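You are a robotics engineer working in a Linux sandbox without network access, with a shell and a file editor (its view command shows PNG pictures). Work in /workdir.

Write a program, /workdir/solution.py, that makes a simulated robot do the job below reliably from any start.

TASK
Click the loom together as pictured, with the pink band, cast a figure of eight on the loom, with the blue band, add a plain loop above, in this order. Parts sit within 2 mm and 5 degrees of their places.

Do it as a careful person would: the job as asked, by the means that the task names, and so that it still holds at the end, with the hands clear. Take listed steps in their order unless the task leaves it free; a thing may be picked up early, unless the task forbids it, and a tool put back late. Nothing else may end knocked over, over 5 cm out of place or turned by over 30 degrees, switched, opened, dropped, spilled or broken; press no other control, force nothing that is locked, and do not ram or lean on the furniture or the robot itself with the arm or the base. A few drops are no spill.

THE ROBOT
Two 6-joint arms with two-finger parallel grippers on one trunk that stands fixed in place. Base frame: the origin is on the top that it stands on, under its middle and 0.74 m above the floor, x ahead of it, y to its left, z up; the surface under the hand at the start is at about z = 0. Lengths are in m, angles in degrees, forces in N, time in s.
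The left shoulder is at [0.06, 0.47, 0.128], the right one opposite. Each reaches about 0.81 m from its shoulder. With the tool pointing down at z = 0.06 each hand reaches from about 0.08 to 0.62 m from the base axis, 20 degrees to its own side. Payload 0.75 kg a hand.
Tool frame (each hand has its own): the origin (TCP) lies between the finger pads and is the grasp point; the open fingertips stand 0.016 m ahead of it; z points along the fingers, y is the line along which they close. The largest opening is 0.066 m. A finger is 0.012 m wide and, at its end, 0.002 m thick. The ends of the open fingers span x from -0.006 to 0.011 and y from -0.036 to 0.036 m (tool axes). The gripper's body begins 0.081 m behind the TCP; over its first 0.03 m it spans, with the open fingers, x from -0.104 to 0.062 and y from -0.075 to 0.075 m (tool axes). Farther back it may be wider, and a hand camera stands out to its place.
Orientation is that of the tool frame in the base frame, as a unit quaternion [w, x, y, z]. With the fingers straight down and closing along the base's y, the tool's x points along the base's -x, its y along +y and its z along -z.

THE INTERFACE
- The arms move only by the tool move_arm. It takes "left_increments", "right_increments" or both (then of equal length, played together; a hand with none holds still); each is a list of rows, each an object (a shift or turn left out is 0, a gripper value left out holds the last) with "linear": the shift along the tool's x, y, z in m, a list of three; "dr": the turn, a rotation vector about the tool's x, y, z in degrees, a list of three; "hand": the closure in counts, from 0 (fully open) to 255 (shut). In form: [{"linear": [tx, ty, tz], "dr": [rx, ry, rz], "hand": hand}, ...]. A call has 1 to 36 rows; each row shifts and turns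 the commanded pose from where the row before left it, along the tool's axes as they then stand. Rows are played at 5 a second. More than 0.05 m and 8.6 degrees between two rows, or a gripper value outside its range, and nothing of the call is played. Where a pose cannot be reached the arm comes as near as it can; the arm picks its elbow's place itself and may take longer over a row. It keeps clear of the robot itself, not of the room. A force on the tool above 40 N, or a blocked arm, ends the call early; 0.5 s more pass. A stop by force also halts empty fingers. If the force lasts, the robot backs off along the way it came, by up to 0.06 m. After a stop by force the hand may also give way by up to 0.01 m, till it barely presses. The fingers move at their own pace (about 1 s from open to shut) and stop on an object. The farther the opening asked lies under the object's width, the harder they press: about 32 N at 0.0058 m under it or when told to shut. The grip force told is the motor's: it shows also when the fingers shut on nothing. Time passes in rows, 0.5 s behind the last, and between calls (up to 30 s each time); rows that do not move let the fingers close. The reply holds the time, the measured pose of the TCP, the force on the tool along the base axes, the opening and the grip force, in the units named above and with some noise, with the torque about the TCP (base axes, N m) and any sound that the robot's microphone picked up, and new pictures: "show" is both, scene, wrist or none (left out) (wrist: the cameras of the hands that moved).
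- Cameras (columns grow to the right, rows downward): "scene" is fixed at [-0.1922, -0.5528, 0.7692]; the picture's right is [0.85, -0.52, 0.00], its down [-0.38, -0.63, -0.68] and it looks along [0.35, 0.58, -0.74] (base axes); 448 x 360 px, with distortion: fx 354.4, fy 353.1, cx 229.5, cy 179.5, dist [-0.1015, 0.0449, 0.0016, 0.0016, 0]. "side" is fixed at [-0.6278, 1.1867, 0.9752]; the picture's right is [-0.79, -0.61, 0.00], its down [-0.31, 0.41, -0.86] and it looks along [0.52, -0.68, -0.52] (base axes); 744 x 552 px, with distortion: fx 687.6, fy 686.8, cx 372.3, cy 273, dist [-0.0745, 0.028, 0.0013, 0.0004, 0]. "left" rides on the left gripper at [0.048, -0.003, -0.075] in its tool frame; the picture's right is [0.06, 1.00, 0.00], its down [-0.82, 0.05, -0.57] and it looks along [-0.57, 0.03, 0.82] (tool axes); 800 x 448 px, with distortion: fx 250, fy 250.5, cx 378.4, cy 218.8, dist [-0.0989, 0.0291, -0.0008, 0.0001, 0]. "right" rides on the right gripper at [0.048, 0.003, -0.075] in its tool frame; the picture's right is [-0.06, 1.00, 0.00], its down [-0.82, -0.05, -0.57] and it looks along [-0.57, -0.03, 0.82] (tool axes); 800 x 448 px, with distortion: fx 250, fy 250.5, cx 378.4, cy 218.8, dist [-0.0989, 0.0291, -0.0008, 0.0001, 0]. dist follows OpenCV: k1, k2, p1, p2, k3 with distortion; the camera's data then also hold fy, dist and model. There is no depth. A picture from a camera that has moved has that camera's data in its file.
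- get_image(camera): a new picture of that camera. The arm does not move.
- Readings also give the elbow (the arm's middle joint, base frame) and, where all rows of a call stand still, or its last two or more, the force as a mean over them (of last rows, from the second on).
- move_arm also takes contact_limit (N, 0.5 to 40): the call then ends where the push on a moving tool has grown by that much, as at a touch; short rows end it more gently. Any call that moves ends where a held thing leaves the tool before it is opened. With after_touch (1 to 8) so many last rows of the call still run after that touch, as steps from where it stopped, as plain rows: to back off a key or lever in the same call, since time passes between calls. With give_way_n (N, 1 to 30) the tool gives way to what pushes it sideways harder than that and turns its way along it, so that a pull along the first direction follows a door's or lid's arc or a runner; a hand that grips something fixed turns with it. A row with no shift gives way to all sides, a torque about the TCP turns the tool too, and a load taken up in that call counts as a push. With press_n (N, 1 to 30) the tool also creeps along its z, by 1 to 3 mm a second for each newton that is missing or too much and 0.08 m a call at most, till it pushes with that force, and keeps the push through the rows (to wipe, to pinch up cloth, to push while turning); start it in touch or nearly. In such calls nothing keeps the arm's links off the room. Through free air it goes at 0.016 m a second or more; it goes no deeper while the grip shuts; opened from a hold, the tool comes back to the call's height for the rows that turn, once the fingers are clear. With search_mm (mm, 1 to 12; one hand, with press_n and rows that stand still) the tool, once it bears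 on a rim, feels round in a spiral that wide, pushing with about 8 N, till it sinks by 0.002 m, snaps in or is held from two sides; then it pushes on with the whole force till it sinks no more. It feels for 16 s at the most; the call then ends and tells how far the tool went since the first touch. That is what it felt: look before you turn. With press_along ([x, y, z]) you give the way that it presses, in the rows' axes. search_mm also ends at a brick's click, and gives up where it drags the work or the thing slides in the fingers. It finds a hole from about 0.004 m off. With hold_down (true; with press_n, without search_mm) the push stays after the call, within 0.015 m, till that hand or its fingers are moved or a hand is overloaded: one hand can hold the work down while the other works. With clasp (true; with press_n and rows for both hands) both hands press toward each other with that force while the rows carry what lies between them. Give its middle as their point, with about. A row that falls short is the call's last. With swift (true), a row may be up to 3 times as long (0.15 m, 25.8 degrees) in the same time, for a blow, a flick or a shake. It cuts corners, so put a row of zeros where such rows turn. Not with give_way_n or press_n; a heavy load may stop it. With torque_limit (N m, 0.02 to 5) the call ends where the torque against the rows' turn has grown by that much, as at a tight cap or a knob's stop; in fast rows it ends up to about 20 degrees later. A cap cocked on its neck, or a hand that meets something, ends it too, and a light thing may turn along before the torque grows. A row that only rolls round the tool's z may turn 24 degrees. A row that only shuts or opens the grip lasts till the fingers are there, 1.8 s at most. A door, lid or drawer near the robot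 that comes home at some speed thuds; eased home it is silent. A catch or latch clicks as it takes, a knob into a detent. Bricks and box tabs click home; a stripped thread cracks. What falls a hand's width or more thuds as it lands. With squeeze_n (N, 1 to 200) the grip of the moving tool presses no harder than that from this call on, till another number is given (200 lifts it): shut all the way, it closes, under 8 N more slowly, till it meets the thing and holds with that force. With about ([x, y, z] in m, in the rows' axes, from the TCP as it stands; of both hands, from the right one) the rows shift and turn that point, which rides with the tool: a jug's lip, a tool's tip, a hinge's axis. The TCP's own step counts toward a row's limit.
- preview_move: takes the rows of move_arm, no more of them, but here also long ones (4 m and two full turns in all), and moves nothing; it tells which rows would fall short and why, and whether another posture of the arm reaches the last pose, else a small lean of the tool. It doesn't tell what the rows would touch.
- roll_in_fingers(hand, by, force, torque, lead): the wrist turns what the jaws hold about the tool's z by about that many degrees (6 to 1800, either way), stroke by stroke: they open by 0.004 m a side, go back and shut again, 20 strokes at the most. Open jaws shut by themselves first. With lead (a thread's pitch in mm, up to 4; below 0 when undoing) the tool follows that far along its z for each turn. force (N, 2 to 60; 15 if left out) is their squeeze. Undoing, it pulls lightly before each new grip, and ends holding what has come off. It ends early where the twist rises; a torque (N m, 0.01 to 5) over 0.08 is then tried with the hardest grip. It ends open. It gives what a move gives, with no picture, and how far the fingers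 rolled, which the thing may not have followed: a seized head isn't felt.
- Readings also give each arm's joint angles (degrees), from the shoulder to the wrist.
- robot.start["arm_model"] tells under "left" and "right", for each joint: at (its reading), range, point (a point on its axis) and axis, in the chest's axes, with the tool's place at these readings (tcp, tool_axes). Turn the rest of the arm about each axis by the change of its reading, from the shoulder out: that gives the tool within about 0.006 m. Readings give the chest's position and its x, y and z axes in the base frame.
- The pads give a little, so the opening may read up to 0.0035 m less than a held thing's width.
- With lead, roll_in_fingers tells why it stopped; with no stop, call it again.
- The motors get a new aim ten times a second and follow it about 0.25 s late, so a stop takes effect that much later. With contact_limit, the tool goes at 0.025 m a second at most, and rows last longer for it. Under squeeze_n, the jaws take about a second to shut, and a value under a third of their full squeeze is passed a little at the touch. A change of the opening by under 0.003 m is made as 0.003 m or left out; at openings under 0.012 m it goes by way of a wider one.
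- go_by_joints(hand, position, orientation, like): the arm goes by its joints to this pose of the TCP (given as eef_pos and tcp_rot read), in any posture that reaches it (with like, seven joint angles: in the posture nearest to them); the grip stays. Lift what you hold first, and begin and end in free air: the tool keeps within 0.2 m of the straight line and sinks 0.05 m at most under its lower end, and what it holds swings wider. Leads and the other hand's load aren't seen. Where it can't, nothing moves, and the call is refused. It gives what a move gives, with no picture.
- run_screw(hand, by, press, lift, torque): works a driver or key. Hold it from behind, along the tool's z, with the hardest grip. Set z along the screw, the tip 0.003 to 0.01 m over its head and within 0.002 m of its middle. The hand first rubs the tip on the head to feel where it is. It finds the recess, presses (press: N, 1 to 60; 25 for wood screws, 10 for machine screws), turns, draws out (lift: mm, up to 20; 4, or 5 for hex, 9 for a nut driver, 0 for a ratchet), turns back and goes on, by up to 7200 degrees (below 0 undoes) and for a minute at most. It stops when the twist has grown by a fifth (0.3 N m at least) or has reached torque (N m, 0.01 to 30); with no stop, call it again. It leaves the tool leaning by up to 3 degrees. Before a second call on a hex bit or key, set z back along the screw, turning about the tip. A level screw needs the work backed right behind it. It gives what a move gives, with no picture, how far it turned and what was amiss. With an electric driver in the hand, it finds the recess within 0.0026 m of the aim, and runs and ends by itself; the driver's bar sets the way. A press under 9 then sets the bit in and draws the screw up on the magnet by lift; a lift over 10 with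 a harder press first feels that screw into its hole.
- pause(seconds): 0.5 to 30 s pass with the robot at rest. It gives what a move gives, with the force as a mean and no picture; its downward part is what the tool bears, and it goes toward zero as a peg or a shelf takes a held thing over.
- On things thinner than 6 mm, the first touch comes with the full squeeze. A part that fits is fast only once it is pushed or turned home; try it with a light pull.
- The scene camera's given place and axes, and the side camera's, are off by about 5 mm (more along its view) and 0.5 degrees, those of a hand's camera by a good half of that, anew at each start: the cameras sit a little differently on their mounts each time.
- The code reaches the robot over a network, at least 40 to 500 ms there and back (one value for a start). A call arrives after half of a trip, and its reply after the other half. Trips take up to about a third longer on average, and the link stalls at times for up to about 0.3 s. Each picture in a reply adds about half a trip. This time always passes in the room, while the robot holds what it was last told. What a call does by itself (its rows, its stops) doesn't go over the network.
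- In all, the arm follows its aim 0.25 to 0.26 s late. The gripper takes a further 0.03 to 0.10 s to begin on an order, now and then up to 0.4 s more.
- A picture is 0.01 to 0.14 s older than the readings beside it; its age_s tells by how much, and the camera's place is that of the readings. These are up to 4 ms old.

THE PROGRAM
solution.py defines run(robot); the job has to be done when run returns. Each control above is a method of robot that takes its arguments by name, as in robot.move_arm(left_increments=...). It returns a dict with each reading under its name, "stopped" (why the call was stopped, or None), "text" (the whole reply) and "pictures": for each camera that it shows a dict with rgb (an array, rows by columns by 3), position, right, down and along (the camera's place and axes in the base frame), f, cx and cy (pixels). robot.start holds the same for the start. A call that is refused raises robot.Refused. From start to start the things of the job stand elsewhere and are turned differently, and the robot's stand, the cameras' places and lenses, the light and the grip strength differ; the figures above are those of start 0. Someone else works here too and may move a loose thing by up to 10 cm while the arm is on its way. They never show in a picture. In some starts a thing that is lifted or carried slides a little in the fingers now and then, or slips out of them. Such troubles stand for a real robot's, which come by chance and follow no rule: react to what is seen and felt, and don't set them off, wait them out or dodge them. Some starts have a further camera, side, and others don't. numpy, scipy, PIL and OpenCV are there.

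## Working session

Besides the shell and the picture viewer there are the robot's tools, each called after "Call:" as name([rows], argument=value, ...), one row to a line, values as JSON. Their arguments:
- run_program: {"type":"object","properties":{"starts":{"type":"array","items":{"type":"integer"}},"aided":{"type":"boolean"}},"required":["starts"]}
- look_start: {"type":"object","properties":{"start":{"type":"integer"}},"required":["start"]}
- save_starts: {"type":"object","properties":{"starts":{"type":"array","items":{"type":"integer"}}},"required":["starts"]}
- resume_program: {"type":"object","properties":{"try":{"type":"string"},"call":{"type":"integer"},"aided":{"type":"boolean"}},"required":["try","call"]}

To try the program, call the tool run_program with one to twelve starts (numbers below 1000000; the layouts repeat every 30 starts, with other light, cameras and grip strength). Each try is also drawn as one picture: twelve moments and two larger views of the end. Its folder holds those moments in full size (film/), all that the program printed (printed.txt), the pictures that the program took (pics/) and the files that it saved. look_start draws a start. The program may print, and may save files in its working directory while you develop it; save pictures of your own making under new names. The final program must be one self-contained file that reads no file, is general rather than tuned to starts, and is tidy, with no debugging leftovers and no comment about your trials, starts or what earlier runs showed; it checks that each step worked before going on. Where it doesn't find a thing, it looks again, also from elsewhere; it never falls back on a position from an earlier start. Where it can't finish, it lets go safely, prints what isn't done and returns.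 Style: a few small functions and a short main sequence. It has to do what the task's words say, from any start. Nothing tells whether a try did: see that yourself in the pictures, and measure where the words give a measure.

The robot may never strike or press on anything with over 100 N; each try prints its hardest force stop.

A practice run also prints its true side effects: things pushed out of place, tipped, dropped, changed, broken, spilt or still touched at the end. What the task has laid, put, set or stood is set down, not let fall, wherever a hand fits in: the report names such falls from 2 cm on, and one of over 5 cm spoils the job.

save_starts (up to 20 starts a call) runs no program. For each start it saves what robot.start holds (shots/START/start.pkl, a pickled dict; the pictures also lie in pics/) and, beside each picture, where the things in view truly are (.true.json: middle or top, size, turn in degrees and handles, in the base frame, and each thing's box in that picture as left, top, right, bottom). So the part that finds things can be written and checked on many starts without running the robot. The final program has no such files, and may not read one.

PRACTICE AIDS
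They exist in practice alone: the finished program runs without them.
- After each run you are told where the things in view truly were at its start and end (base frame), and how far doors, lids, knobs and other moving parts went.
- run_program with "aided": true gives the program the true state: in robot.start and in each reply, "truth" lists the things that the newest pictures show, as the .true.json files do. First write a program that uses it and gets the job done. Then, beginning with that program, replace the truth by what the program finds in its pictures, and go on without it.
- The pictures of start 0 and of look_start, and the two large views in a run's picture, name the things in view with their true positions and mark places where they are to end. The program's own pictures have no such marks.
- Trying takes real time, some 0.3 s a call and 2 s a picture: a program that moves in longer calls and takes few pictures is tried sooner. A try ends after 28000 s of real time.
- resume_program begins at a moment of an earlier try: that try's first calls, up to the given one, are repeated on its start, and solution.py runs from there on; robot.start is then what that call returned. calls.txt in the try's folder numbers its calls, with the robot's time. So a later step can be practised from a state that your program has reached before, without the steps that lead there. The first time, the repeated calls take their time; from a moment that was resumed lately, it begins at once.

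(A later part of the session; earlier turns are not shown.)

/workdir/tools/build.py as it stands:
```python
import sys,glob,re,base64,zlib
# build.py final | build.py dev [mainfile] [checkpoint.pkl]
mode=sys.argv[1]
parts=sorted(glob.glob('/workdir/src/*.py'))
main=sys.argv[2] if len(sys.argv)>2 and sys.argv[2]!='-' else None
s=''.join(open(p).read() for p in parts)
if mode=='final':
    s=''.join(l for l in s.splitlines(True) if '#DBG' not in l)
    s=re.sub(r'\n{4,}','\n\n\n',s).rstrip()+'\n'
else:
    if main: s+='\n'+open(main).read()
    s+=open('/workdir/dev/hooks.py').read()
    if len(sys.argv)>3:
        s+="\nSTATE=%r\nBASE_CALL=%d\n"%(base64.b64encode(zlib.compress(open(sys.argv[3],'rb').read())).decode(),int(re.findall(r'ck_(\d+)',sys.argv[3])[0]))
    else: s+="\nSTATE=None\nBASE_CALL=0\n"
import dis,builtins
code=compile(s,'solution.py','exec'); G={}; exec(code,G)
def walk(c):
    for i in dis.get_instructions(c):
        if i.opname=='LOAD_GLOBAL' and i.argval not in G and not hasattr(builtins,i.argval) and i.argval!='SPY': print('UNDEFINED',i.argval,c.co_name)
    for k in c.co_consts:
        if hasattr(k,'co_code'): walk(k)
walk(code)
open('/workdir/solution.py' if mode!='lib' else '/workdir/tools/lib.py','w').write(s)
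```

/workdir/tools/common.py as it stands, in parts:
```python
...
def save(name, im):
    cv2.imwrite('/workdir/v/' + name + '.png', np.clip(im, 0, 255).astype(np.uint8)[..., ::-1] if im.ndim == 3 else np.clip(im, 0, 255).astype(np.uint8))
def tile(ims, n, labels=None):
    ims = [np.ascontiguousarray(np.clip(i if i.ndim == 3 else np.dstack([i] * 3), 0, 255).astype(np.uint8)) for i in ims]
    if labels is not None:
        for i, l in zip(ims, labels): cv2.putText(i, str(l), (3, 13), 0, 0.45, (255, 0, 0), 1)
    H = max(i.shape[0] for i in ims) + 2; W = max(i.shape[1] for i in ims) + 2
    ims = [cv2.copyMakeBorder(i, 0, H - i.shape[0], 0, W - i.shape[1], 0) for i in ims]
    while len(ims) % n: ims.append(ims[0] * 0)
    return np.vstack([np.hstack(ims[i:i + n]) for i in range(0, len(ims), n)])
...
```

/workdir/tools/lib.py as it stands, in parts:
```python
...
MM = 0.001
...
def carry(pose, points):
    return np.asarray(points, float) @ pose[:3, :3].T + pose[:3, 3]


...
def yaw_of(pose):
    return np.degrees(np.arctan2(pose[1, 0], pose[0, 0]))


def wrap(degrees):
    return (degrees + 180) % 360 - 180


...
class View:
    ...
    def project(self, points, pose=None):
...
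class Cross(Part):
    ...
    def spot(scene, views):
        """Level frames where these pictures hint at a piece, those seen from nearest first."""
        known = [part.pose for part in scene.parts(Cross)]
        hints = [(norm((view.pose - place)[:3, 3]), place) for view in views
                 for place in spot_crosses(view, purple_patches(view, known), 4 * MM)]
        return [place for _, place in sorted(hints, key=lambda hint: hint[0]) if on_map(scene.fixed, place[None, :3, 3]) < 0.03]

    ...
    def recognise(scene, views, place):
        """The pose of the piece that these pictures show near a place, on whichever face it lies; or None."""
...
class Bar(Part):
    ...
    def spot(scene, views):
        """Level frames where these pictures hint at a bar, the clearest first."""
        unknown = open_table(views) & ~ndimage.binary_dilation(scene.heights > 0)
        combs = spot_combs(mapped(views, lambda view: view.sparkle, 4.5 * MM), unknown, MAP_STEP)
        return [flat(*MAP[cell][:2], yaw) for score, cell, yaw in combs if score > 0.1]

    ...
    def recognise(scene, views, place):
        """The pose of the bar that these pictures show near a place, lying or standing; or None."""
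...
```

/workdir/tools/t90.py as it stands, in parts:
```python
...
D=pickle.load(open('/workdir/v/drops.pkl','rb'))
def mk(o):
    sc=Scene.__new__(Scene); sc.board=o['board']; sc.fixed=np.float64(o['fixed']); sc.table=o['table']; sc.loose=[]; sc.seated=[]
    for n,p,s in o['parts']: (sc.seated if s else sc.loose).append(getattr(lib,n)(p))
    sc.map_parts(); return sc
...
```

```bash
cd /workdir && cat src/50_handling.py src/70_main.py
```

```text
# ---------------------------------------------------------------- planning

def over(tool):
    """The pose from which a part is looked at before it is gripped."""
    return shift(z=0.03) @ tool @ shift(-0.01)


def can_hold(scene, arm, grip, pose, bend):
    """Whether the hand fits round a part at this pose and can come and go, with its elbow bent at least so far."""
    tool = pose @ grip.pose
    if not (arm.solve(tool)[2] > bend and all(scene.allows(arm, place) for place in (tool, over(tool)))):
        return False
    fingers = carry(tool, finger_points(grip.opening))
    return bool((scene.height_at(fingers) <= np.maximum(fingers[:, 2], 0)).all())


def holds(scene, part, pose, bend):
    return ((arm, grip) for grip in part.grips(pose) for arm in scene.arms if can_hold(scene, arm, grip, pose, bend))


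def free_places(scene, hull, start, toward):
    """Level frames in which a hull is on the open table, those on the way from a point toward a pose first."""
    room = ndimage.distance_transform_edt(scene.table & (scene.heights == 0)) * MAP_STEP
    spots = MAP[::8, ::8][(room > 0.02)[::8, ::8] & (norm(MAP[::8, ::8], axis=-1) > 0.1)]
    spots = spots[np.argsort(norm(spots - start, axis=1) + 1.5 * norm(spots - toward[:3, 3], axis=1))][:500]
    yaws = sorted(range(0, 360, 30), key=lambda yaw: abs(wrap(yaw - yaw_of(toward))))
    places = (flat(x, y, yaw) for (x, y, _), yaw in product(spots, yaws))
    return (place for place in places if on_map(room, carry(place, hull)).min() > 0.015)


def plan(scene, part, seats, bend):
    """How many moves take the part to one of these seats, and the first move's arm, grip and goal; or None."""
    def permitted(arm, grip, pose):
        return scene.permits(arm, [over(pose @ grip.pose), pose @ grip.pose])

    def places(rest):
        return (place @ rest for place in free_places(scene, carry(rest, part.hull), part.middle, seats[0]))

    def moves(options, goals):
        return ((arm, grip, goal) for goal in goals for arm, grip in options
                if (goal @ grip.pose)[2, 2] < -0.57 and can_hold(scene, arm, grip, goal, max(bend, 35) + 2))

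    def finishes(pose, bend):
        return (end for end in ends if upright(pose) and can_hold(scene, *end[:2], pose, bend))

    scene.map_parts(without=part)
    ends = [(arm, grip, seat) for seat, grip, arm in product(seats, part.home_grips, scene.arms)
            if scene.allows(arm, over(seat @ grip.pose)) and arm.solve(seat @ grip.pose)[2] > 45]
    ends.sort(key=lambda end: -ease(end[0], end[2] @ end[1].pose))
    for arm, grip, seat in finishes(part.pose, bend):
        if permitted(arm, grip, part.pose) and permitted(arm, grip, seat):
            return 1, (arm, grip, seat)
    ends = [end for end in ends if permitted(*end)]
    first = list(islice((hold for hold in holds(scene, part, part.pose, bend) if permitted(*hold, part.pose)), 6))
    stands = list(islice((place for place in places(np.eye(4)) if any(finishes(place, max(bend, 35) + 2))), 300 * bool(first)))
    for move in islice(moves(first, stands), 20):
        if permitted(*move):
            return 2, move
    for rest in sorted(part.rests, key=upright, reverse=True) if stands else []:
        for move in islice(moves(first, places(rest)), 300):
            if any(moves(list(islice(holds(scene, part, move[2], max(bend, 35) + 2), 6)), stands[::3])) and permitted(*move):
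                return 3, move
    return None


def ease(arm, tool):
    """How comfortable a pose is: the arm not stretched and the wrist not wound up."""
    joints = arm.solve(tool)
    return min(joints[2], 70) - abs(joints[5]) / 30


def choose_move(scene, kind, seats):
    """The loose part of a kind that is fewest moves from these seats, the number of moves and the first of them; or None."""
    for bend in (45, 35, 20):
        plans = []
        for part in [part for part in scene.loose if isinstance(part, kind)]:
            found = plan(scene, part, seats, bend)
            plans += [(part, *found)] if found else []
            if found and found[0] == 1:
                break
        if plans:
            return min(plans, key=lambda entry: entry[1])
    return None


# ---------------------------------------------------------------- handling

def rise(arm, height=0.03):
    goal = arm.lifted(arm.pose, height)
    for _ in range(3):
        if arm.pose[2, 3] < goal[2, 3] - 0.005:
            arm.move(goal, stride=0.012)


def descend(arm, tool):
    """Bring the open fingers down to a pose from over it."""
    arm.move(shift(z=0.014) @ tool)
    arm.settle(shift(z=0.014) @ tool, 1.5, 3.0, 3)
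    for _ in range(3):
        arm.move(shift(z=0.006) @ tool, stride=0.004)
        n = len(TRACE)  #DBG
        arm.land(tool, 0.7)
        miss = (arm.pose - tool)[:3, 3] / MM
        say('  down', sum(t[0] == 'land' for t in TRACE[n:]), miss, step_between(tool, arm.pose)[3:], arm.force)  #DBG
        if -1.5 < miss[2] < 2.5 and norm(miss[:2]) < 1.5:
            break
    arm.relax()


def locate(scene, arm, part, grip):
    """Bring the hand over a part and find its pose again; where it shows faintly from there, look across it."""
    scene.travel(arm, over(part.pose @ grip.pose), opening=grip.opening)
    pose = part.fit(arm.look(), part.pose, part.doubt())
    say('  located', VIEWS[-1].name, VIEWS[-1].count, None if pose is None else step_between(part.pose, pose))  #DBG
    if pose is not None:
        return pose
    scene.map_parts()
    views = scene.views_across(flat(*part.middle[:2], yaw_of(part.pose)), 0.165, part.hull[:, :2].max(0) / MM + 8, arm)
    poses = [pose for pose in (part.fit(view, part.pose, part.doubt()) for view in views) if pose is not None]
    say('  across', [(v.name, float(v.count)) for v in views], [step_between(part.pose, pose)[:3] for pose in poses])  #DBG
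    if not poses:
        raise Trouble('a %s was not where it had been' % part.name)
    pose = poses[0] @ nudge(step_between(poses[0], poses[-1]) / 2)
    scene.make_way(arm)
    scene.map_parts(without=part)
    scene.travel(arm, over(pose @ grip.pose), opening=grip.opening)
    return pose


def pick(scene, arm, part, grip):
    """Grip a part and lift it; gives its pose in the tool's frame."""
    part.pose = locate(scene, arm, part, grip)
    descend(arm, part.pose @ grip.pose)
    arm.grip(0, grip.squeeze)
    say('  gripped', arm.width, step_between(part.pose @ grip.pose, arm.pose), arm.force)  #DBG
    if abs(arm.width - grip.width) > 0.0035:
        let_go(arm, grip.opening)
        raise Trouble('a %s was missed' % part.name)
    held = inv(arm.pose) @ part.pose
    held[1, 3] = inv(grip.pose)[1, 3]
    arm.load = carry(held, part.hull)
    rise(arm, 0.025)
    return held


def let_go(arm, opening):
    arm.relax()
    arm.grip(opening)
    arm.load = NOTHING
    rise(arm)


def measure_held(part, grip, view, held, doubt):
    """The pose in the tool's frame of the part in the fingers, which may have slid there; None if it shows too faintly."""
    if view.width < grip.width - 0.004:
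        raise Trouble('a %s slipped from the fingers' % part.name)
    for spread in (1, 4):
        pose = part.fit(view, view.arm.pose @ held, np.multiply(doubt, spread))
        say('  in hand', view.name, view.count, None if pose is None else step_between(view.arm.pose @ held, pose), view.arm.width)  #DBG
        if pose is not None:
            return inv(view.arm.pose) @ pose
    return None


def set_down(arm, tool, opening):
    """Lower the hand onto a pose from over it, till its load rests on the table, and let go there."""
    arm.move(shift(z=0.007) @ tool, stride=0.008)
    arm.land(tool, 1.5, 2 * MM)
    say('  put', step_between(tool, arm.pose), arm.force)  #DBG
    if (arm.pose - tool)[2, 3] > 0.008 and arm.force[2] < TOUCH:
        raise Trouble('the %s arm did not get down to the table' % arm.side)
    miss = (arm.pose - tool)[:2, 3]
    let_go(arm, opening)
    return miss


def put_down(scene, arm, part, grip, held, goal):
    """Set the held part down on the table, where it is taken up in another way."""
    scene.travel(arm, shift(z=0.025) @ goal @ inv(held))
    seen = measure_held(part, grip, arm.look(), held, [1.0, 1.0, 1.0, 2, 2, 2])
    tool = goal @ inv(held if seen is None else seen)
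    part.pose = shift(*set_down(arm, tool, grip.opening)) @ goal


def set_aside(scene, arm):
    """Set the hand's load down on the nearest open table, at the slant that it has."""
    slanted = turn('z', -yaw_of(arm.pose)) @ shift(*-arm.pose[:3, 3]) @ arm.pose
    hull = carry(slanted, np.r_[arm.load, finger_points(arm.width + 0.012)[:54]])
    for place in free_places(scene, hull, arm.pose[:3, 3], arm.pose):
        tool = shift(z=-hull[:, 2].min()) @ place @ slanted
        if scene.allows(arm, tool, margin=4) and arm.solve(tool)[2] > 45 and scene.permits(arm, [tool]):
            scene.travel(arm, shift(z=0.025) @ tool)
            return set_down(arm, tool, arm.width + 0.012)
    raise Trouble('there is no room on the table')


def empty_hand(scene, arm):
    """Lift the hand clear and put down whatever it still holds, which may slip on the way."""
    for _ in range(4):
        with suppress(Trouble):
            rise(arm, 0.025)
            if len(arm.load) and arm.width > 0.0003:
                set_aside(scene, arm)
            arm.load = NOTHING
            return


def sight_board(scene, arm):
    """A picture, with the arm's calibration touched up so that it shows the board in its place."""
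    view = arm.look()
    seen, _, count = fit_board(view, inv(scene.board) @ view.pose, [1.0] * 3 + [0.1] * 3, (8, 4, 3))
    if count > 60:
        arm.tweak = scene.board @ seen @ inv(view.pose) @ arm.tweak
        say('  tweak', count, (scene.board @ seen - view.pose)[:3, 3] / MM)  #DBG
        view.pose = scene.board @ seen
    return view


def press(arm, floor):
    """Push down ever harder until something snaps in; give up early if the tool stays high over its floor or slides past it."""
    with suppress(Trouble):
        for force in range(7, 38, 3):
            if arm.snapped or force > 13 and not -2 * MM < (arm.pose - floor)[2, 3] < 3 * MM:
                break
            arm.push(force)
            say('  push', force, (arm.pose - floor)[:3, 3] / MM, arm.force, arm.snapped)  #DBG
    arm.relax()


def insert(scene, arm, part, grip, held, seat):
    """Line the held part up with its seat, lower it in and push, until it has snapped in or is down in it."""
    scene.travel(arm, shift(z=0.03) @ seat @ inv(held))
    arm.snapped = False
    for x, y in ((0, 0), (0, 0), (0, 0), (0.8, 0), (-0.8, 0), (0, 0.7), (0, -0.7), (0, 0)):
        arm.move(shift(z=part.lead_in + 0.006) @ seat @ inv(held), stride=0.008)
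        held = measure_held(part, grip, sight_board(scene, arm), held, [2, 0.7, 0.6, 0.5, 1, 1.5])
        if held is None:
            raise Trouble('a %s shifted in the fingers' % part.name)
        aim = seat @ shift(x * MM, y * MM)
        n = len(TRACE)  #DBG
        arm.land(shift(z=part.lead_in) @ aim @ inv(held), 0.4, part.lead_in)
        say('  landed', sum(t[0] == 'land' for t in TRACE[n:]), step_between(seat, arm.pose @ held), arm.force)  #DBG
        if norm(step_between(aim, arm.pose @ held)[:2]) < part.play:
            press(arm, aim @ inv(held))
            if arm.snapped or (arm.pose @ held - seat)[2, 3] < 1.5 * MM:
                return
    raise Trouble('a %s did not go into its seat' % part.name)


def thumb_in(arm, part):
    """Press a part that lies in its seat home with the fingertips, which stand aslant on its rims."""
    floors = [part.pose @ shift(*part.crown) @ reach_down(0, yaw) for yaw in (45, 135, 225, 315)]
    floor = min(floors, key=lambda pose: norm(arm.solve(pose) - arm.joints))
    arm.grip(part.crown_width)
    descend(arm, shift(z=1.5 * MM) @ floor)
    press(arm, floor)
    rise(arm, 0.02)


def click_in(scene, arm, part, grip, held, seat):
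    """Put the held part in its seat, anew if need be; it is in once it was heard to snap and is not seen elsewhere."""
    for _ in range(3):
        insert(scene, arm, part, grip, held, seat)
        let_go(arm, grip.opening)
        pose = part.fit(sight_board(scene, arm), seat, [1, 1, 1, 0.5, 0.5, 1])
        say('  seated', arm.snapped, VIEWS[-1].name, VIEWS[-1].count, None if pose is None else step_between(seat, pose))  #DBG
        part.pose, miss = seat, 0 if pose is None else norm(step_between(seat, pose)[:2])
        if not arm.snapped and pose is not None and miss < 1.5:
            thumb_in(arm, part)
        if arm.snapped and miss < 3:
            scene.loose.remove(part)
            scene.seated.append(part)
            return
        held = pick(scene, arm, part, grip)
    raise Trouble('a %s did not snap in' % part.name)


def recover(scene, arm, part, grip):
    """After a move has failed: note where, put down what the hand holds and find the part again."""
    scene.failed.append((arm, arm.pose))
    carried = len(arm.load)
    empty_hand(scene, arm)
    held = arm.pose @ inv(grip.pose)
    scene.loose.remove(part)
    scene.map_parts()
    search(scene, type(part), flat(*held[:2, 3], yaw_of(held)) if carried else part.pose)


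def advance(scene, part, count, move):
    """Make the first of so many moves that take a part to its seat; tells whether it is in."""
    arm, grip, goal = move
    say(part.name, count, arm.side, part.pose[:2, 3] / MM, '->', goal[:2, 3] / MM, np.round(yaw_of(goal)), 'tilt', np.round(np.degrees(np.arccos(-(part.pose @ grip.pose)[2, 2]))), 'J3', arm.solve(part.pose @ grip.pose)[2].round(), SPY.n + BASE_CALL)  #DBG
    try:
        scene.map_parts()
        scene.make_way(arm)
        scene.map_parts(without=part)
        (click_in if count == 1 else put_down)(scene, arm, part, grip, pick(scene, arm, part, grip), goal)
    except Trouble:
        trouble_seen(scene, arm, __import__('sys').exc_info()[1])  #DBG
        recover(scene, arm, part, grip)
    scene.map_parts()
    if part not in scene.seated: checkpoint(scene, 'put down')  #DBG
    return part in scene.seated


def fill_seat(scene, kind, seat):
    """Click a part of a kind into a seat; with none in reach, look for them all anew."""
    seats = [scene.board @ seat @ turn('z', yaw) for yaw in kind.ways]
    for _ in range(14):
        choice = choose_move(scene, kind, seats)
        if choice is None:
            say('NO PLAN', [p.middle / MM for p in scene.loose if isinstance(p, kind)]); checkpoint(scene, 'no plan')  #DBG
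            loose = [part for part in scene.loose if isinstance(part, kind)]
            scene.loose, scene.failed = [part for part in scene.loose if part not in loose], []
            scene.map_parts()
            search(scene, kind, loose[0].pose if loose else scene.board @ kind.rests[0])
            choice = choose_move(scene, kind, seats)
        if choice is None:
            raise Trouble('no %s is within reach' % kind.name)
        if advance(scene, *choice):
            return
    raise Trouble('no %s could be brought to its seat' % kind.name)


# ---------------------------------------------------------------- the job

JOB = ([('cross piece %d' % (n + 1), fill_seat, Cross, flat(0, y, 0, SEAT)) for n, y in enumerate(SEATS)]
       + [('peg bar %d' % (n + 1), fill_seat, Bar, flat(x, y, -90, SEAT))
          for n, (x, y) in enumerate(((ROW, 0.06), (ROW, -0.06), (-ROW, 0.06), (-ROW, -0.06)))]
       + [('the pink figure of eight', cast, PINK), ('the blue loop', cast, BLUE)])


def run(robot):
    scene, left = Scene(robot), list(JOB)
    try:
        survey = scene.prepare()
        for kind in (Cross, Bar):
            if STATE: left = left[scene.done:]; break  #DBG
            search(scene, kind, scene.board @ kind.rests[0], survey)
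        say('found', [(p.name[0], p.middle * 1e3) for p in scene.loose])  #DBG
        while left:
            scene.done = len(JOB) - len(left); checkpoint(scene, 'before ' + left[0][0])  #DBG
            _, step, *details = left[0]
            step(scene, *details)
            left.pop(0)
    except (Trouble, robot.Refused) as trouble:
        print('Stopped, as %s. Not done: %s.' % (trouble, ', '.join(name for name, *_ in left)))
    for arm in scene.arms[::-1]:
        with suppress(Trouble, robot.Refused):
            if len(arm.load):
                empty_hand(scene, arm)
            scene.park(arm)
```

```bash
cd /workdir && cat tools/t90.py tools/t91.py; cat dev/m19.py; cat dev/hooks.py | head -150
```

```text
from common import *
import time
D=pickle.load(open('/workdir/v/drops.pkl','rb'))
def mk(o):
    sc=Scene.__new__(Scene); sc.board=o['board']; sc.fixed=np.float64(o['fixed']); sc.table=o['table']; sc.loose=[]; sc.seated=[]
    for n,p,s in o['parts']: (sc.seated if s else sc.loose).append(getattr(lib,n)(p))
    sc.map_parts(); return sc
def off(o,p):
    c=carry(o['F'],o['truth']['centre']); f=flat(*c[:2],o['truth']['yaw']); d=carry(inv(f),p[:3,3])/MM
    return '(%.0f %.0f y%.0f)'%(d[0],d[1],wrap(2*(yaw_of(p)-o['truth']['yaw']))/2)
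if __name__=='__main__':
  for i,o in enumerate(D):
    if o['kind']!='Bar': continue
    sc=mk(o); print(i,o['truth']['centre'][2],o['truth']['tilt'],'table:',[off(o,p) for p in Bar.spot(sc,o['far'])])
    near=(abs(carry(inv(sc.board),MAP)[...,:2])<BOARD_HALF+0.06).all(-1)
    for v in o['far']:
        hid=np.zeros(v.picture.shape[:2],bool)
        for p in sc.loose+sc.seated:
            if carry(inv(v.pose),p.middle)[2]>0.08: hid|=painted(v,p.pose,[p.hull*[1.05,1.2,1.05]])
        for mask in (0,1):
            m=mapped([v],lambda v:v.sparkle*~(hid&bool(mask)),0.018)
            C=spot_combs(m,near,MAP_STEP)
            print('   ',v.name,mask,['%.2f%s'%(s,off(o,flat(*MAP[c][:2],y))) for s,c,y in C[:5]])
from t90 import *
def desc(o,p):
    c=carry(o['F'],o['truth']['centre']); f=flat(*c[:2],o['truth']['yaw'],c[2]); d=carry(inv(f),Bar(p).middle)/MM
    return '(%.0f %.0f %.0f y%.0f t%.0f)'%(*d,wrap(2*(yaw_of(p)-o['truth']['yaw']))/2,np.degrees(np.arccos(p[2,2])))
rng=np.random.default_rng(0)
for i,o in enumerate(D):
    if o['kind']!='Bar': continue
    sc=mk(o); c=carry(o['F'],o['truth']['centre']); V=o['near']
    for rep in range(2):
        place=flat(*c[:2],o['truth']['yaw']+180*rep)@flat(rng.uniform(-30,30)*MM,rng.uniform(-5,5)*MM,rng.uniform(-4,4))
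        G=[place @ flat(0, aside * MM, yaw) @ rest for aside, yaw, rest in ((0, 0, ON_ITS_SIDE), (0, 180, ON_ITS_SIDE), (14, 180, ON_ITS_SIDE), (7, 0, np.eye(4)), (-4, 0, np.eye(4)))]
        T=[[fit_bar([v],g,resting(g,5,3)) for v in V] for g in G]; row=max(T,key=lambda r:sum(s for s,_ in r))
        R=[]
        for g in G:
            for v in V:
                s,p=fit_bar([v],shift(z=0.015)@g,[5,5,5,10,3,3])
                R.append(fit_bar(V,p,[3.1,3,3,8,2,2]))
        R.sort(key=lambda r:-r[0])
        print(i,o['truth']['centre'][2],o['truth']['tilt'],'table %.2f'%np.mean([s for s,_ in row]),desc(o,max(row,key=lambda r:r[0])[1]),'raised',['%.2f%s'%(s,desc(o,p)) for s,p in R[:3]])
def drop(scene, kind, seat, rng):
    seats = [scene.board @ seat @ turn('z', yaw) for yaw in kind.ways]
    for _ in range(5):
        part, count, move = choose_move(scene, kind, seats)
        if count == 1: break
        advance(scene, part, count, move)
    arm, grip, goal = move
    scene.map_parts(); scene.make_way(arm); scene.map_parts(without=part)
    held = pick(scene, arm, part, grip)
    at = shift(*rng.uniform(-1, 1, 2) * 0.014, rng.uniform(0.025, 0.05)) @ goal @ turn('z', rng.uniform(-25, 25)) @ turn('x', rng.uniform(-12, 12))
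    scene.travel(arm, at @ inv(held))
    arm.grip(0.03); arm.load = NOTHING; rise(arm)
    scene.loose.remove(part); scene.map_parts()
    far = scene.views_across(flat(*at[:2, 3], 0), 0.25, (60, 60))
    tb = [t for n, tt in TRUTH for t in tt if t['name'] == 'loom board'][0]
    F = scene.board @ inv(flat(*tb['centre'][:2], 0))
    T = [t for n, tt in TRUTH[-12:] for t in tt if t['name'] == kind.name and n >= far[0].call]
    T = [t for t in T if all(norm(carry(F, t['centre']) - p.middle) > 0.005 for p in scene.parts(kind)) and all(norm(np.subtract(t['centre'], d['truth']['centre'])) > 0.008 for d in EXTRA['drops'])]
    t = min(T, key=lambda t: norm(carry(F, t['centre']) - at[:3, 3]))
    c = carry(F, t['centre'])
    near = scene.views_across(flat(*c[:2], t['yaw'] - 90 * (kind is Cross), 0.015), 0.165, kind.hull[:, :2].max(0) / MM + 8)
    print(kind.name, (c - scene.board[:3, 3]) / MM, t['yaw'], t['tilt'], [v.name for v in far + near])
    EXTRA['drops'].append(dict(kind=kind.__name__, truth=t, F=F, far=[v.name for v in far], near=[v.name for v in near], at=at, parts=[(type(p).__name__, p.pose, p in scene.seated) for p in scene.loose + scene.seated]))
def run(robot):
    scene = Scene(robot); EXTRA['drops'] = []
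    survey = scene.prepare()
    for kind in (Cross, Bar): search(scene, kind, scene.board @ kind.rests[0], survey)
    rng = np.random.default_rng(int(abs(scene.board[0, 3]) * 1e7)); checkpoint(scene, 'start')
    for k in (0, 1): fill_seat(scene, Cross, JOB[k][3])
    second = rng.random() < 0.5
    if second: fill_seat(scene, Bar, JOB[4][3])
    drop(scene, Bar, JOB[6 if second else 4][3], rng)
    for k in (2, 3): drop(scene, Cross, JOB[k][3], rng)

# ================= dev hooks
import pickle, time, copy, traceback, base64
np.set_printoptions(precision=2, suppress=True, linewidth=200)
VAR = [0.25, 0.5, 0.5]; TRACE = []; VIEWS = []; CALLS = []; EXTRA = {}; TRUTH = []
def say(*a):
    with open('dbg.txt', 'a') as f: print(*a, file=f)
def trouble_seen(scene, arm, trouble):
    print('TROUBLE', SPY.n + BASE_CALL, trouble, 'w=%.4f' % arm.width); say('TROUBLE', SPY.n + BASE_CALL, trouble, arm.width, arm.pose[:3, 3] / MM, arm.reply['text'][-300:] if arm.reply['stopped'] else '')
    checkpoint(scene, 'trouble'); EXTRA['troubles'] = EXTRA.get('troubles', 0) + 1
    if EXTRA['troubles'] > 6: raise SystemExit('too many troubles')
class Spy:
    def __init__(s, r): s.r = r; s.start = r.start; s.Refused = r.Refused; s.n = 0; s.pics = {}; s.t = 0
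    def __getattr__(s, k):
        f = getattr(s.r, k)
        def g(**kw):
            if s.t > 4200: raise SystemExit('too long')
            o = f(**kw); s.n += 1; s.t = o.get('t', s.t)
            if 'truth' in o: s.truth = o['truth']; TRUTH.append((s.n, o['truth']))
            for c in o.get('pictures', {}): s.pics[c] = s.pics.get(c, 0) + 1
            CALLS.append((k, kw, {a: b for a, b in o.items() if a not in ('pictures',)}))
            if o.get('stopped') or 'sound' in o.get('text', '') or 'heard' in o.get('text', ''):
                say('   [call %d t=%s]' % (s.n + BASE_CALL, s.t), o.get('stopped'), [l for l in o['text'].split('\n') if 'sound' in l or 'heard' in l])
            return o
        return g
def note_view(v):
    v.name = '%s%d' % (v.arm.side[0], SPY.pics[v.arm.side]); v.call = SPY.n
    VIEWS.append(v)
    if len(VIEWS) > 34: [VIEWS[-5].__dict__.pop(k, 0) for k in ('grain', 'free', 'last', 'sparkle')]
def note_calibration(scene, sights, views):
    EXTRA['sights'] = [(v.name, own, seen, w) for v, own, seen, w in sights]
def arm_state(a): return {k: v for k, v in a.__dict__.items() if k not in ('robot', 'reply', 'open_view')}
def scene_state(sc): return dict(arms=[arm_state(a) for a in sc.arms], rest={k: v for k, v in sc.__dict__.items() if k not in ('robot', 'arms', 'casting')})
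def pack(st):
    r = st['rest']; r.pop('heights'); r['failed'] = []; r['fixed'] = np.float16(r['fixed'])
    for k in ('loose', 'seated'): r[k] = [(type(p).__name__, p.__dict__) for p in r[k]]
    return st
def unpack(r):
    r['fixed'] = r['heights'] = np.float64(r['fixed'])
    for k in ('loose', 'seated'):
        L = []
        for n, d in r[k]:
            p = globals()[n].__new__(globals()[n]); p.__dict__.update(d); L.append(p)
        r[k] = L
    return r
def checkpoint(sc, name):
    say('  ck', name, SPY.n + BASE_CALL)
    pickle.dump(pack(scene_state(sc)), open('ck_%d.pkl' % (SPY.n + BASE_CALL), 'wb'))
def restore(robot):
    import zlib
    st = pickle.loads(zlib.decompress(base64.b64decode(STATE)))
    sc = Scene.__new__(Scene); sc.robot = robot; sc.__dict__.update(unpack(st['rest'])); sc.arms = []
    for d in st['arms']:
        a = Arm.__new__(Arm); a.__dict__.update(d); [a.__dict__.setdefault(*kv) for kv in (('driven', np.ones(6, bool)), ('sense', np.zeros(6)), ('slack', SLACK), ('snapped', False), ('load', NOTHING))]; a.robot = robot; a.reply = robot.start; sc.arms.append(a); a.open_view = View(a, robot.get_image(camera=a.side)['pictures'][a.side]); a.open_view.width = FULL_OPEN
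    sc.casting = None; sc.map_parts(); sc.__dict__.setdefault('failed', []); sc.__dict__.setdefault('done', len(sc.seated))
    return sc
_run = globals().get("run")
def run(robot):
    global SPY
    SPY = Spy(robot); t0 = time.process_time()
    if STATE:
        g = globals(); cls = Scene
        def make(r):
            g['Scene'] = cls; sc = restore(r); cls.prepare = lambda s: []; return sc
        if not globals().get('OWN_RESTORE'): g['Scene'] = make
    try: _run(SPY)
    except BaseException as e: say(traceback.format_exc()); print('CRASH', repr(e)[:150])
    vs = [dict({k: x for k, x in v.__dict__.items() if k not in ('picture', 'arm', 'free', 'last', 'grain', 'sparkle') and not k.startswith('_')}, arm=arm_state(v.arm)) for v in VIEWS]
    pickle.dump(dict(trace=TRACE, views=vs, calls=CALLS, extra=EXTRA, truth=TRUTH), open('log.pkl', 'wb'))
    print('cpu %.0f calls %d t %.0f' % (time.process_time() - t0, SPY.n, SPY.t))
```

```bash
cd /workdir && cp -r src src_bak7 && python tools/build.py lib && cat > tools/t92.py <<'EOF'
from t90 import *
def desc(o,p):
    if p is None: return 'None'
    c=carry(o['F'],o['truth']['centre']); d=(Cross(p).middle-c)/MM
    return '(%.1f %.1f %.1f y%.0f t%.0f)'%(*d,wrap(2*(yaw_of(p)+90-o['truth']['yaw']))/2,np.degrees(np.arccos(p[2,2])))
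if __name__=='__main__':
  for i,o in enumerate(D):
    if o['kind']!='Cross': continue
    sc=mk(o); c=carry(o['F'],o['truth']['centre'])
    H=Cross.spot(sc,o['far'])
    print(i,'z',o['truth']['centre'][2],'tilt',o['truth']['tilt'],'rel',(carry(inv(sc.board),c)/MM).round(),'hints',[((h[:3,3]-c)[:2]/MM).round() for h in H])
    if H:
        h=min(H,key=lambda h:norm((h[:3,3]-c)[:2]))
        print('    far',desc(o,Cross.recognise(sc,o['far'],h)),'near',len(o['near']),desc(o,Cross.recognise(sc,o['near'],h)))
EOF
cd tools && time python t92.py 2>&1 | tail -40
```

```text
1 z 0.017 tilt 0 rel [  9. -50.  17.] hints [array([-0., 10.]), array([ -1., -11.])]
    far (-0.1 -1.7 -0.2 y-1 t1) near 2 (5.3 0.3 3.5 y-1 t5)
2 z 0.019 tilt 90 rel [  22. -105.   19.] hints [array([-12.,  47.]), array([ 2., 14.]), array([  1., -15.]), array([-12.,  68.])]
    far (-0.3 -5.5 -6.2 y-88 t94) near 2 (-1.1 -1.0 -2.4 y-89 t89)
4 z 0.017 tilt 0 rel [  6. -64.  17.] hints [array([1., 8.]), array([ -1., -13.])]
    far (-0.5 2.4 -0.6 y-1 t1) near 2 (0.3 -0.4 -2.0 y-0 t3)
5 z 0.005 tilt 180 rel [ -31. -172.    5.] hints [array([ 1., -1.]), array([ 37., 100.]), array([ 38., 121.]), array([ 0., -0.])]
    far (0.4 2.6 -0.6 y0 t180) near 2 (1.5 1.0 -0.6 y0 t180)
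7 z 0.021 tilt 12 rel [  4. -28.  21.] hints [array([ 2., 16.]), array([  1., -14.])]
    far (-0.5 0.3 -2.6 y-3 t8) near 2 (-0.1 0.5 -2.3 y-3 t6)
8 z 0.021 tilt 19 rel [ -9. -95.  21.] hints [array([13., 59.]), array([-1., 14.]), array([  0., -15.])]
    far (-0.9 0.4 -2.1 y0 t9) near 2 (-0.2 -0.8 -2.7 y0 t12)
10 z 0.021 tilt 21 rel [ -7. -29.  21.] hints [array([ -0., -15.]), array([ 0., 15.])]
    far (-0.4 5.5 -6.8 y5 t10) near 2 (-0.5 -1.9 -3.7 y2 t11)
11 z 0.007 tilt 90 rel [ -16. -170.    7.] hints [array([-0.,  2.]), array([  8., 132.]), array([-1., -2.]), array([  8., 162.])]
    far (-0.7 -1.0 -0.0 y-8 t90) near 2 (1.3 0.5 -0.0 y-8 t90)
14 z 0.02 tilt 56 rel [ 7. 15. 20.] hints [array([ -2., -18.]), array([-3.,  9.])]
    far None near 2 None
15 z 0.021 tilt 11 rel [ -9. -87.  21.] hints [array([21., 95.]), array([  5., -13.]), array([ 1., 15.]), array([ 16., 115.])]
    far (1.9 -3.7 -6.1 y1 t3) near 2 (-0.5 -1.1 -0.4 y-1 t9)
17 z 0.021 tilt 21 rel [  7. -30.  21.] hints [array([  1., -14.]), array([-0., 15.])]
    far (1.2 17.9 -16.6 y-4 t0) near 2 (-0.1 1.9 -2.9 y-1 t13)
18 z 0.021 tilt 16 rel [-10. -89.  21.] hints [array([19., 49.]), array([-1., 15.]), array([  0., -13.]), array([19., 79.])]
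    far (-1.2 -1.6 -3.6 y-4 t6) near 2 (1.7 -1.4 -5.0 y-4 t84)
20 z 0.019 tilt 90 rel [  9. -60.  19.] hints [array([-0., 15.]), array([ -0., -14.])]
    far (-0.2 -2.7 -5.1 y-42 t95) near 2 (1.9 -1.1 -4.6 y-39 t92)
21 z 0.021 tilt 14 rel [  3. -87.  21.] hints []
real	0m26.195s
user	0m25.266s
sys	0m0.226s
```

```bash
cd /workdir/tools && sed -n 1,60p common.py && cat > t93.py <<'EOF'
from t90 import *
ims=[]
for i in (14,21,20,2):
    o=D[i]; c=carry(o['F'],o['truth']['centre'])
    for v in o['far'][:1]+o['near']:
        u=v.project(c[None])[0]; x,y=np.int32(u); 
        im=cv2.copyMakeBorder(v.picture,100,100,100,100,0)[y+100-45:y+100+45,x+100-60:x+100+60]
        ims.append(cv2.resize(im,None,fx=3,fy=3,interpolation=cv2.INTER_CUBIC))
save(tile(ims,3))
EOF
python t93.py
```

```text
import sys, pickle, glob, json, os
sys.path.insert(0, '/workdir/tools')
import numpy as np, cv2
import lib
from lib import *
np.set_printoptions(precision=2, suppress=True, linewidth=200)
def rundir(r):
    return '/workdir/runs/' + r if os.path.isdir('/workdir/runs/' + r) else sorted(glob.glob('/workdir/runs/%s*' % r))[-1]
def loadrun(r):
    d = rundir(r)
    log = pickle.load(open(d + '/log.pkl', 'rb'))
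    pics = {s[0]: [f for f in sorted(glob.glob(d + '/pics/*_%s.png' % s), key=lambda f: int(os.path.basename(f).split('_')[0])) if not os.path.basename(f).startswith('000_')] for s in ('left', 'right')}
    for k in pics:
        n = sum(st['name'][0] == k for st in log['views'])
        if log['views'] and len(pics[k]) > n and log.get('resumed', True): pics[k] = pics[k][len(pics[k]) - max([int(st['name'][1:]) for st in log['views'] if st['name'][0] == k] or [0]):]
    views = {}
    for st in log['views']:
        v = View.__new__(View); v.__dict__.update(st)
        a = Arm.__new__(Arm); a.__dict__.update(st['arm']); v.arm = a
        v.file = pics[v.name[0]][int(v.name[1:]) - 1]
        v.picture = cv2.imread(v.file)[..., ::-1].copy()
        views[v.name] = v
    return log, views
def loadck(r, n=None):
    d = rundir(r)
    fs = sorted(glob.glob(d + '/ck_*.pkl'), key=lambda f: int(f.split('_')[-1][:-4]))
    st = pickle.load(open(fs[-1] if n is None else (d + '/ck_%d.pkl' % n if n > 20 else fs[n]), 'rb'))
    sc = Scene.__new__(Scene); sc.loose = []; sc.seated = []; sc.__dict__.update(unpack(st['rest']) if 'fixed' in st['rest'] else st['rest']); sc.arms = []
    for x in st['arms']:
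        a = Arm.__new__(Arm); a.__dict__.update(x); sc.arms.append(a)
    sc.__dict__.setdefault('failed', []); sc.middle = sc.board[1, 3]
    return sc
def ortho(v, frame, x0, x1, y0, y1, z, res, pose=None):
    X, Y = np.meshgrid(np.arange(x1, x0, -res), np.arange(y1, y0, -res), indexing='ij')
    uv = np.float32(v.project(carry(frame, np.stack([X, Y, X * 0 + z], -1)), pose))
    return cv2.remap(v.rgb, uv[..., 0], uv[..., 1], cv2.INTER_CUBIC)
def save(name, im):
    cv2.imwrite('/workdir/v/' + name + '.png', np.clip(im, 0, 255).astype(np.uint8)[..., ::-1] if im.ndim == 3 else np.clip(im, 0, 255).astype(np.uint8))
def tile(ims, n, labels=None):
    ims = [np.ascontiguousarray(np.clip(i if i.ndim == 3 else np.dstack([i] * 3), 0, 255).astype(np.uint8)) for i in ims]
    if labels is not None:
        for i, l in zip(ims, labels): cv2.putText(i, str(l), (3, 13), 0, 0.45, (255, 0, 0), 1)
    H = max(i.shape[0] for i in ims) + 2; W = max(i.shape[1] for i in ims) + 2
    ims = [cv2.copyMakeBorder(i, 0, H - i.shape[0], 0, W - i.shape[1], 0) for i in ims]
    while len(ims) % n: ims.append(ims[0] * 0)
    return np.vstack([np.hstack(ims[i:i + n]) for i in range(0, len(ims), n)])
def crop(v, centre, half, scale, pts=None, pose=None, rot=True):
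    """crop round a 3D point (or pixel), enlarged, with 3D points drawn"""
    c = v.project(np.array(centre, float), pose) if len(centre) == 3 else np.array(centre, float)
    hx, hy = (half, half) if np.isscalar(half) else half
    M = np.array([[scale, 0, (hx - c[0]) * scale], [0, scale, (hy - c[1]) * scale]], float)
    im = np.clip(cv2.warpAffine(v.rgb, M, (int(2 * hx * scale), int(2 * hy * scale)), flags=cv2.INTER_CUBIC), 0, 255).astype(np.uint8)
    if pts is not None:
        for p in v.project(np.array(pts, float), pose):
            q = M @ np.r_[p, 1]; cv2.circle(im, (int(round(q[0] * 16)), int(round(q[1] * 16))), 16, (0, 255, 0), -1, cv2.LINE_AA, 4)
    return np.ascontiguousarray(im[::-1, ::-1]) if rot else im
def recal(r):
    """re-run the calibration of a run offline; gives scene and views sharing its arms"""
    log, V = loadrun(r); sc = loadck(r, 0)
    for a in sc.arms:Traceback (most recent call last):
  File "/workdir/tools/t93.py", line 9, in <module>
    save(tile(ims,3))
    ~~~~^^^^^^^^^^^^^
TypeError: save() missing 1 required positional argument: 'im'
```

```bash
cd /workdir/tools && sed -i "s/save(tile/save('a',tile/" t93.py && python t93.py
```

```text
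(no output)
```

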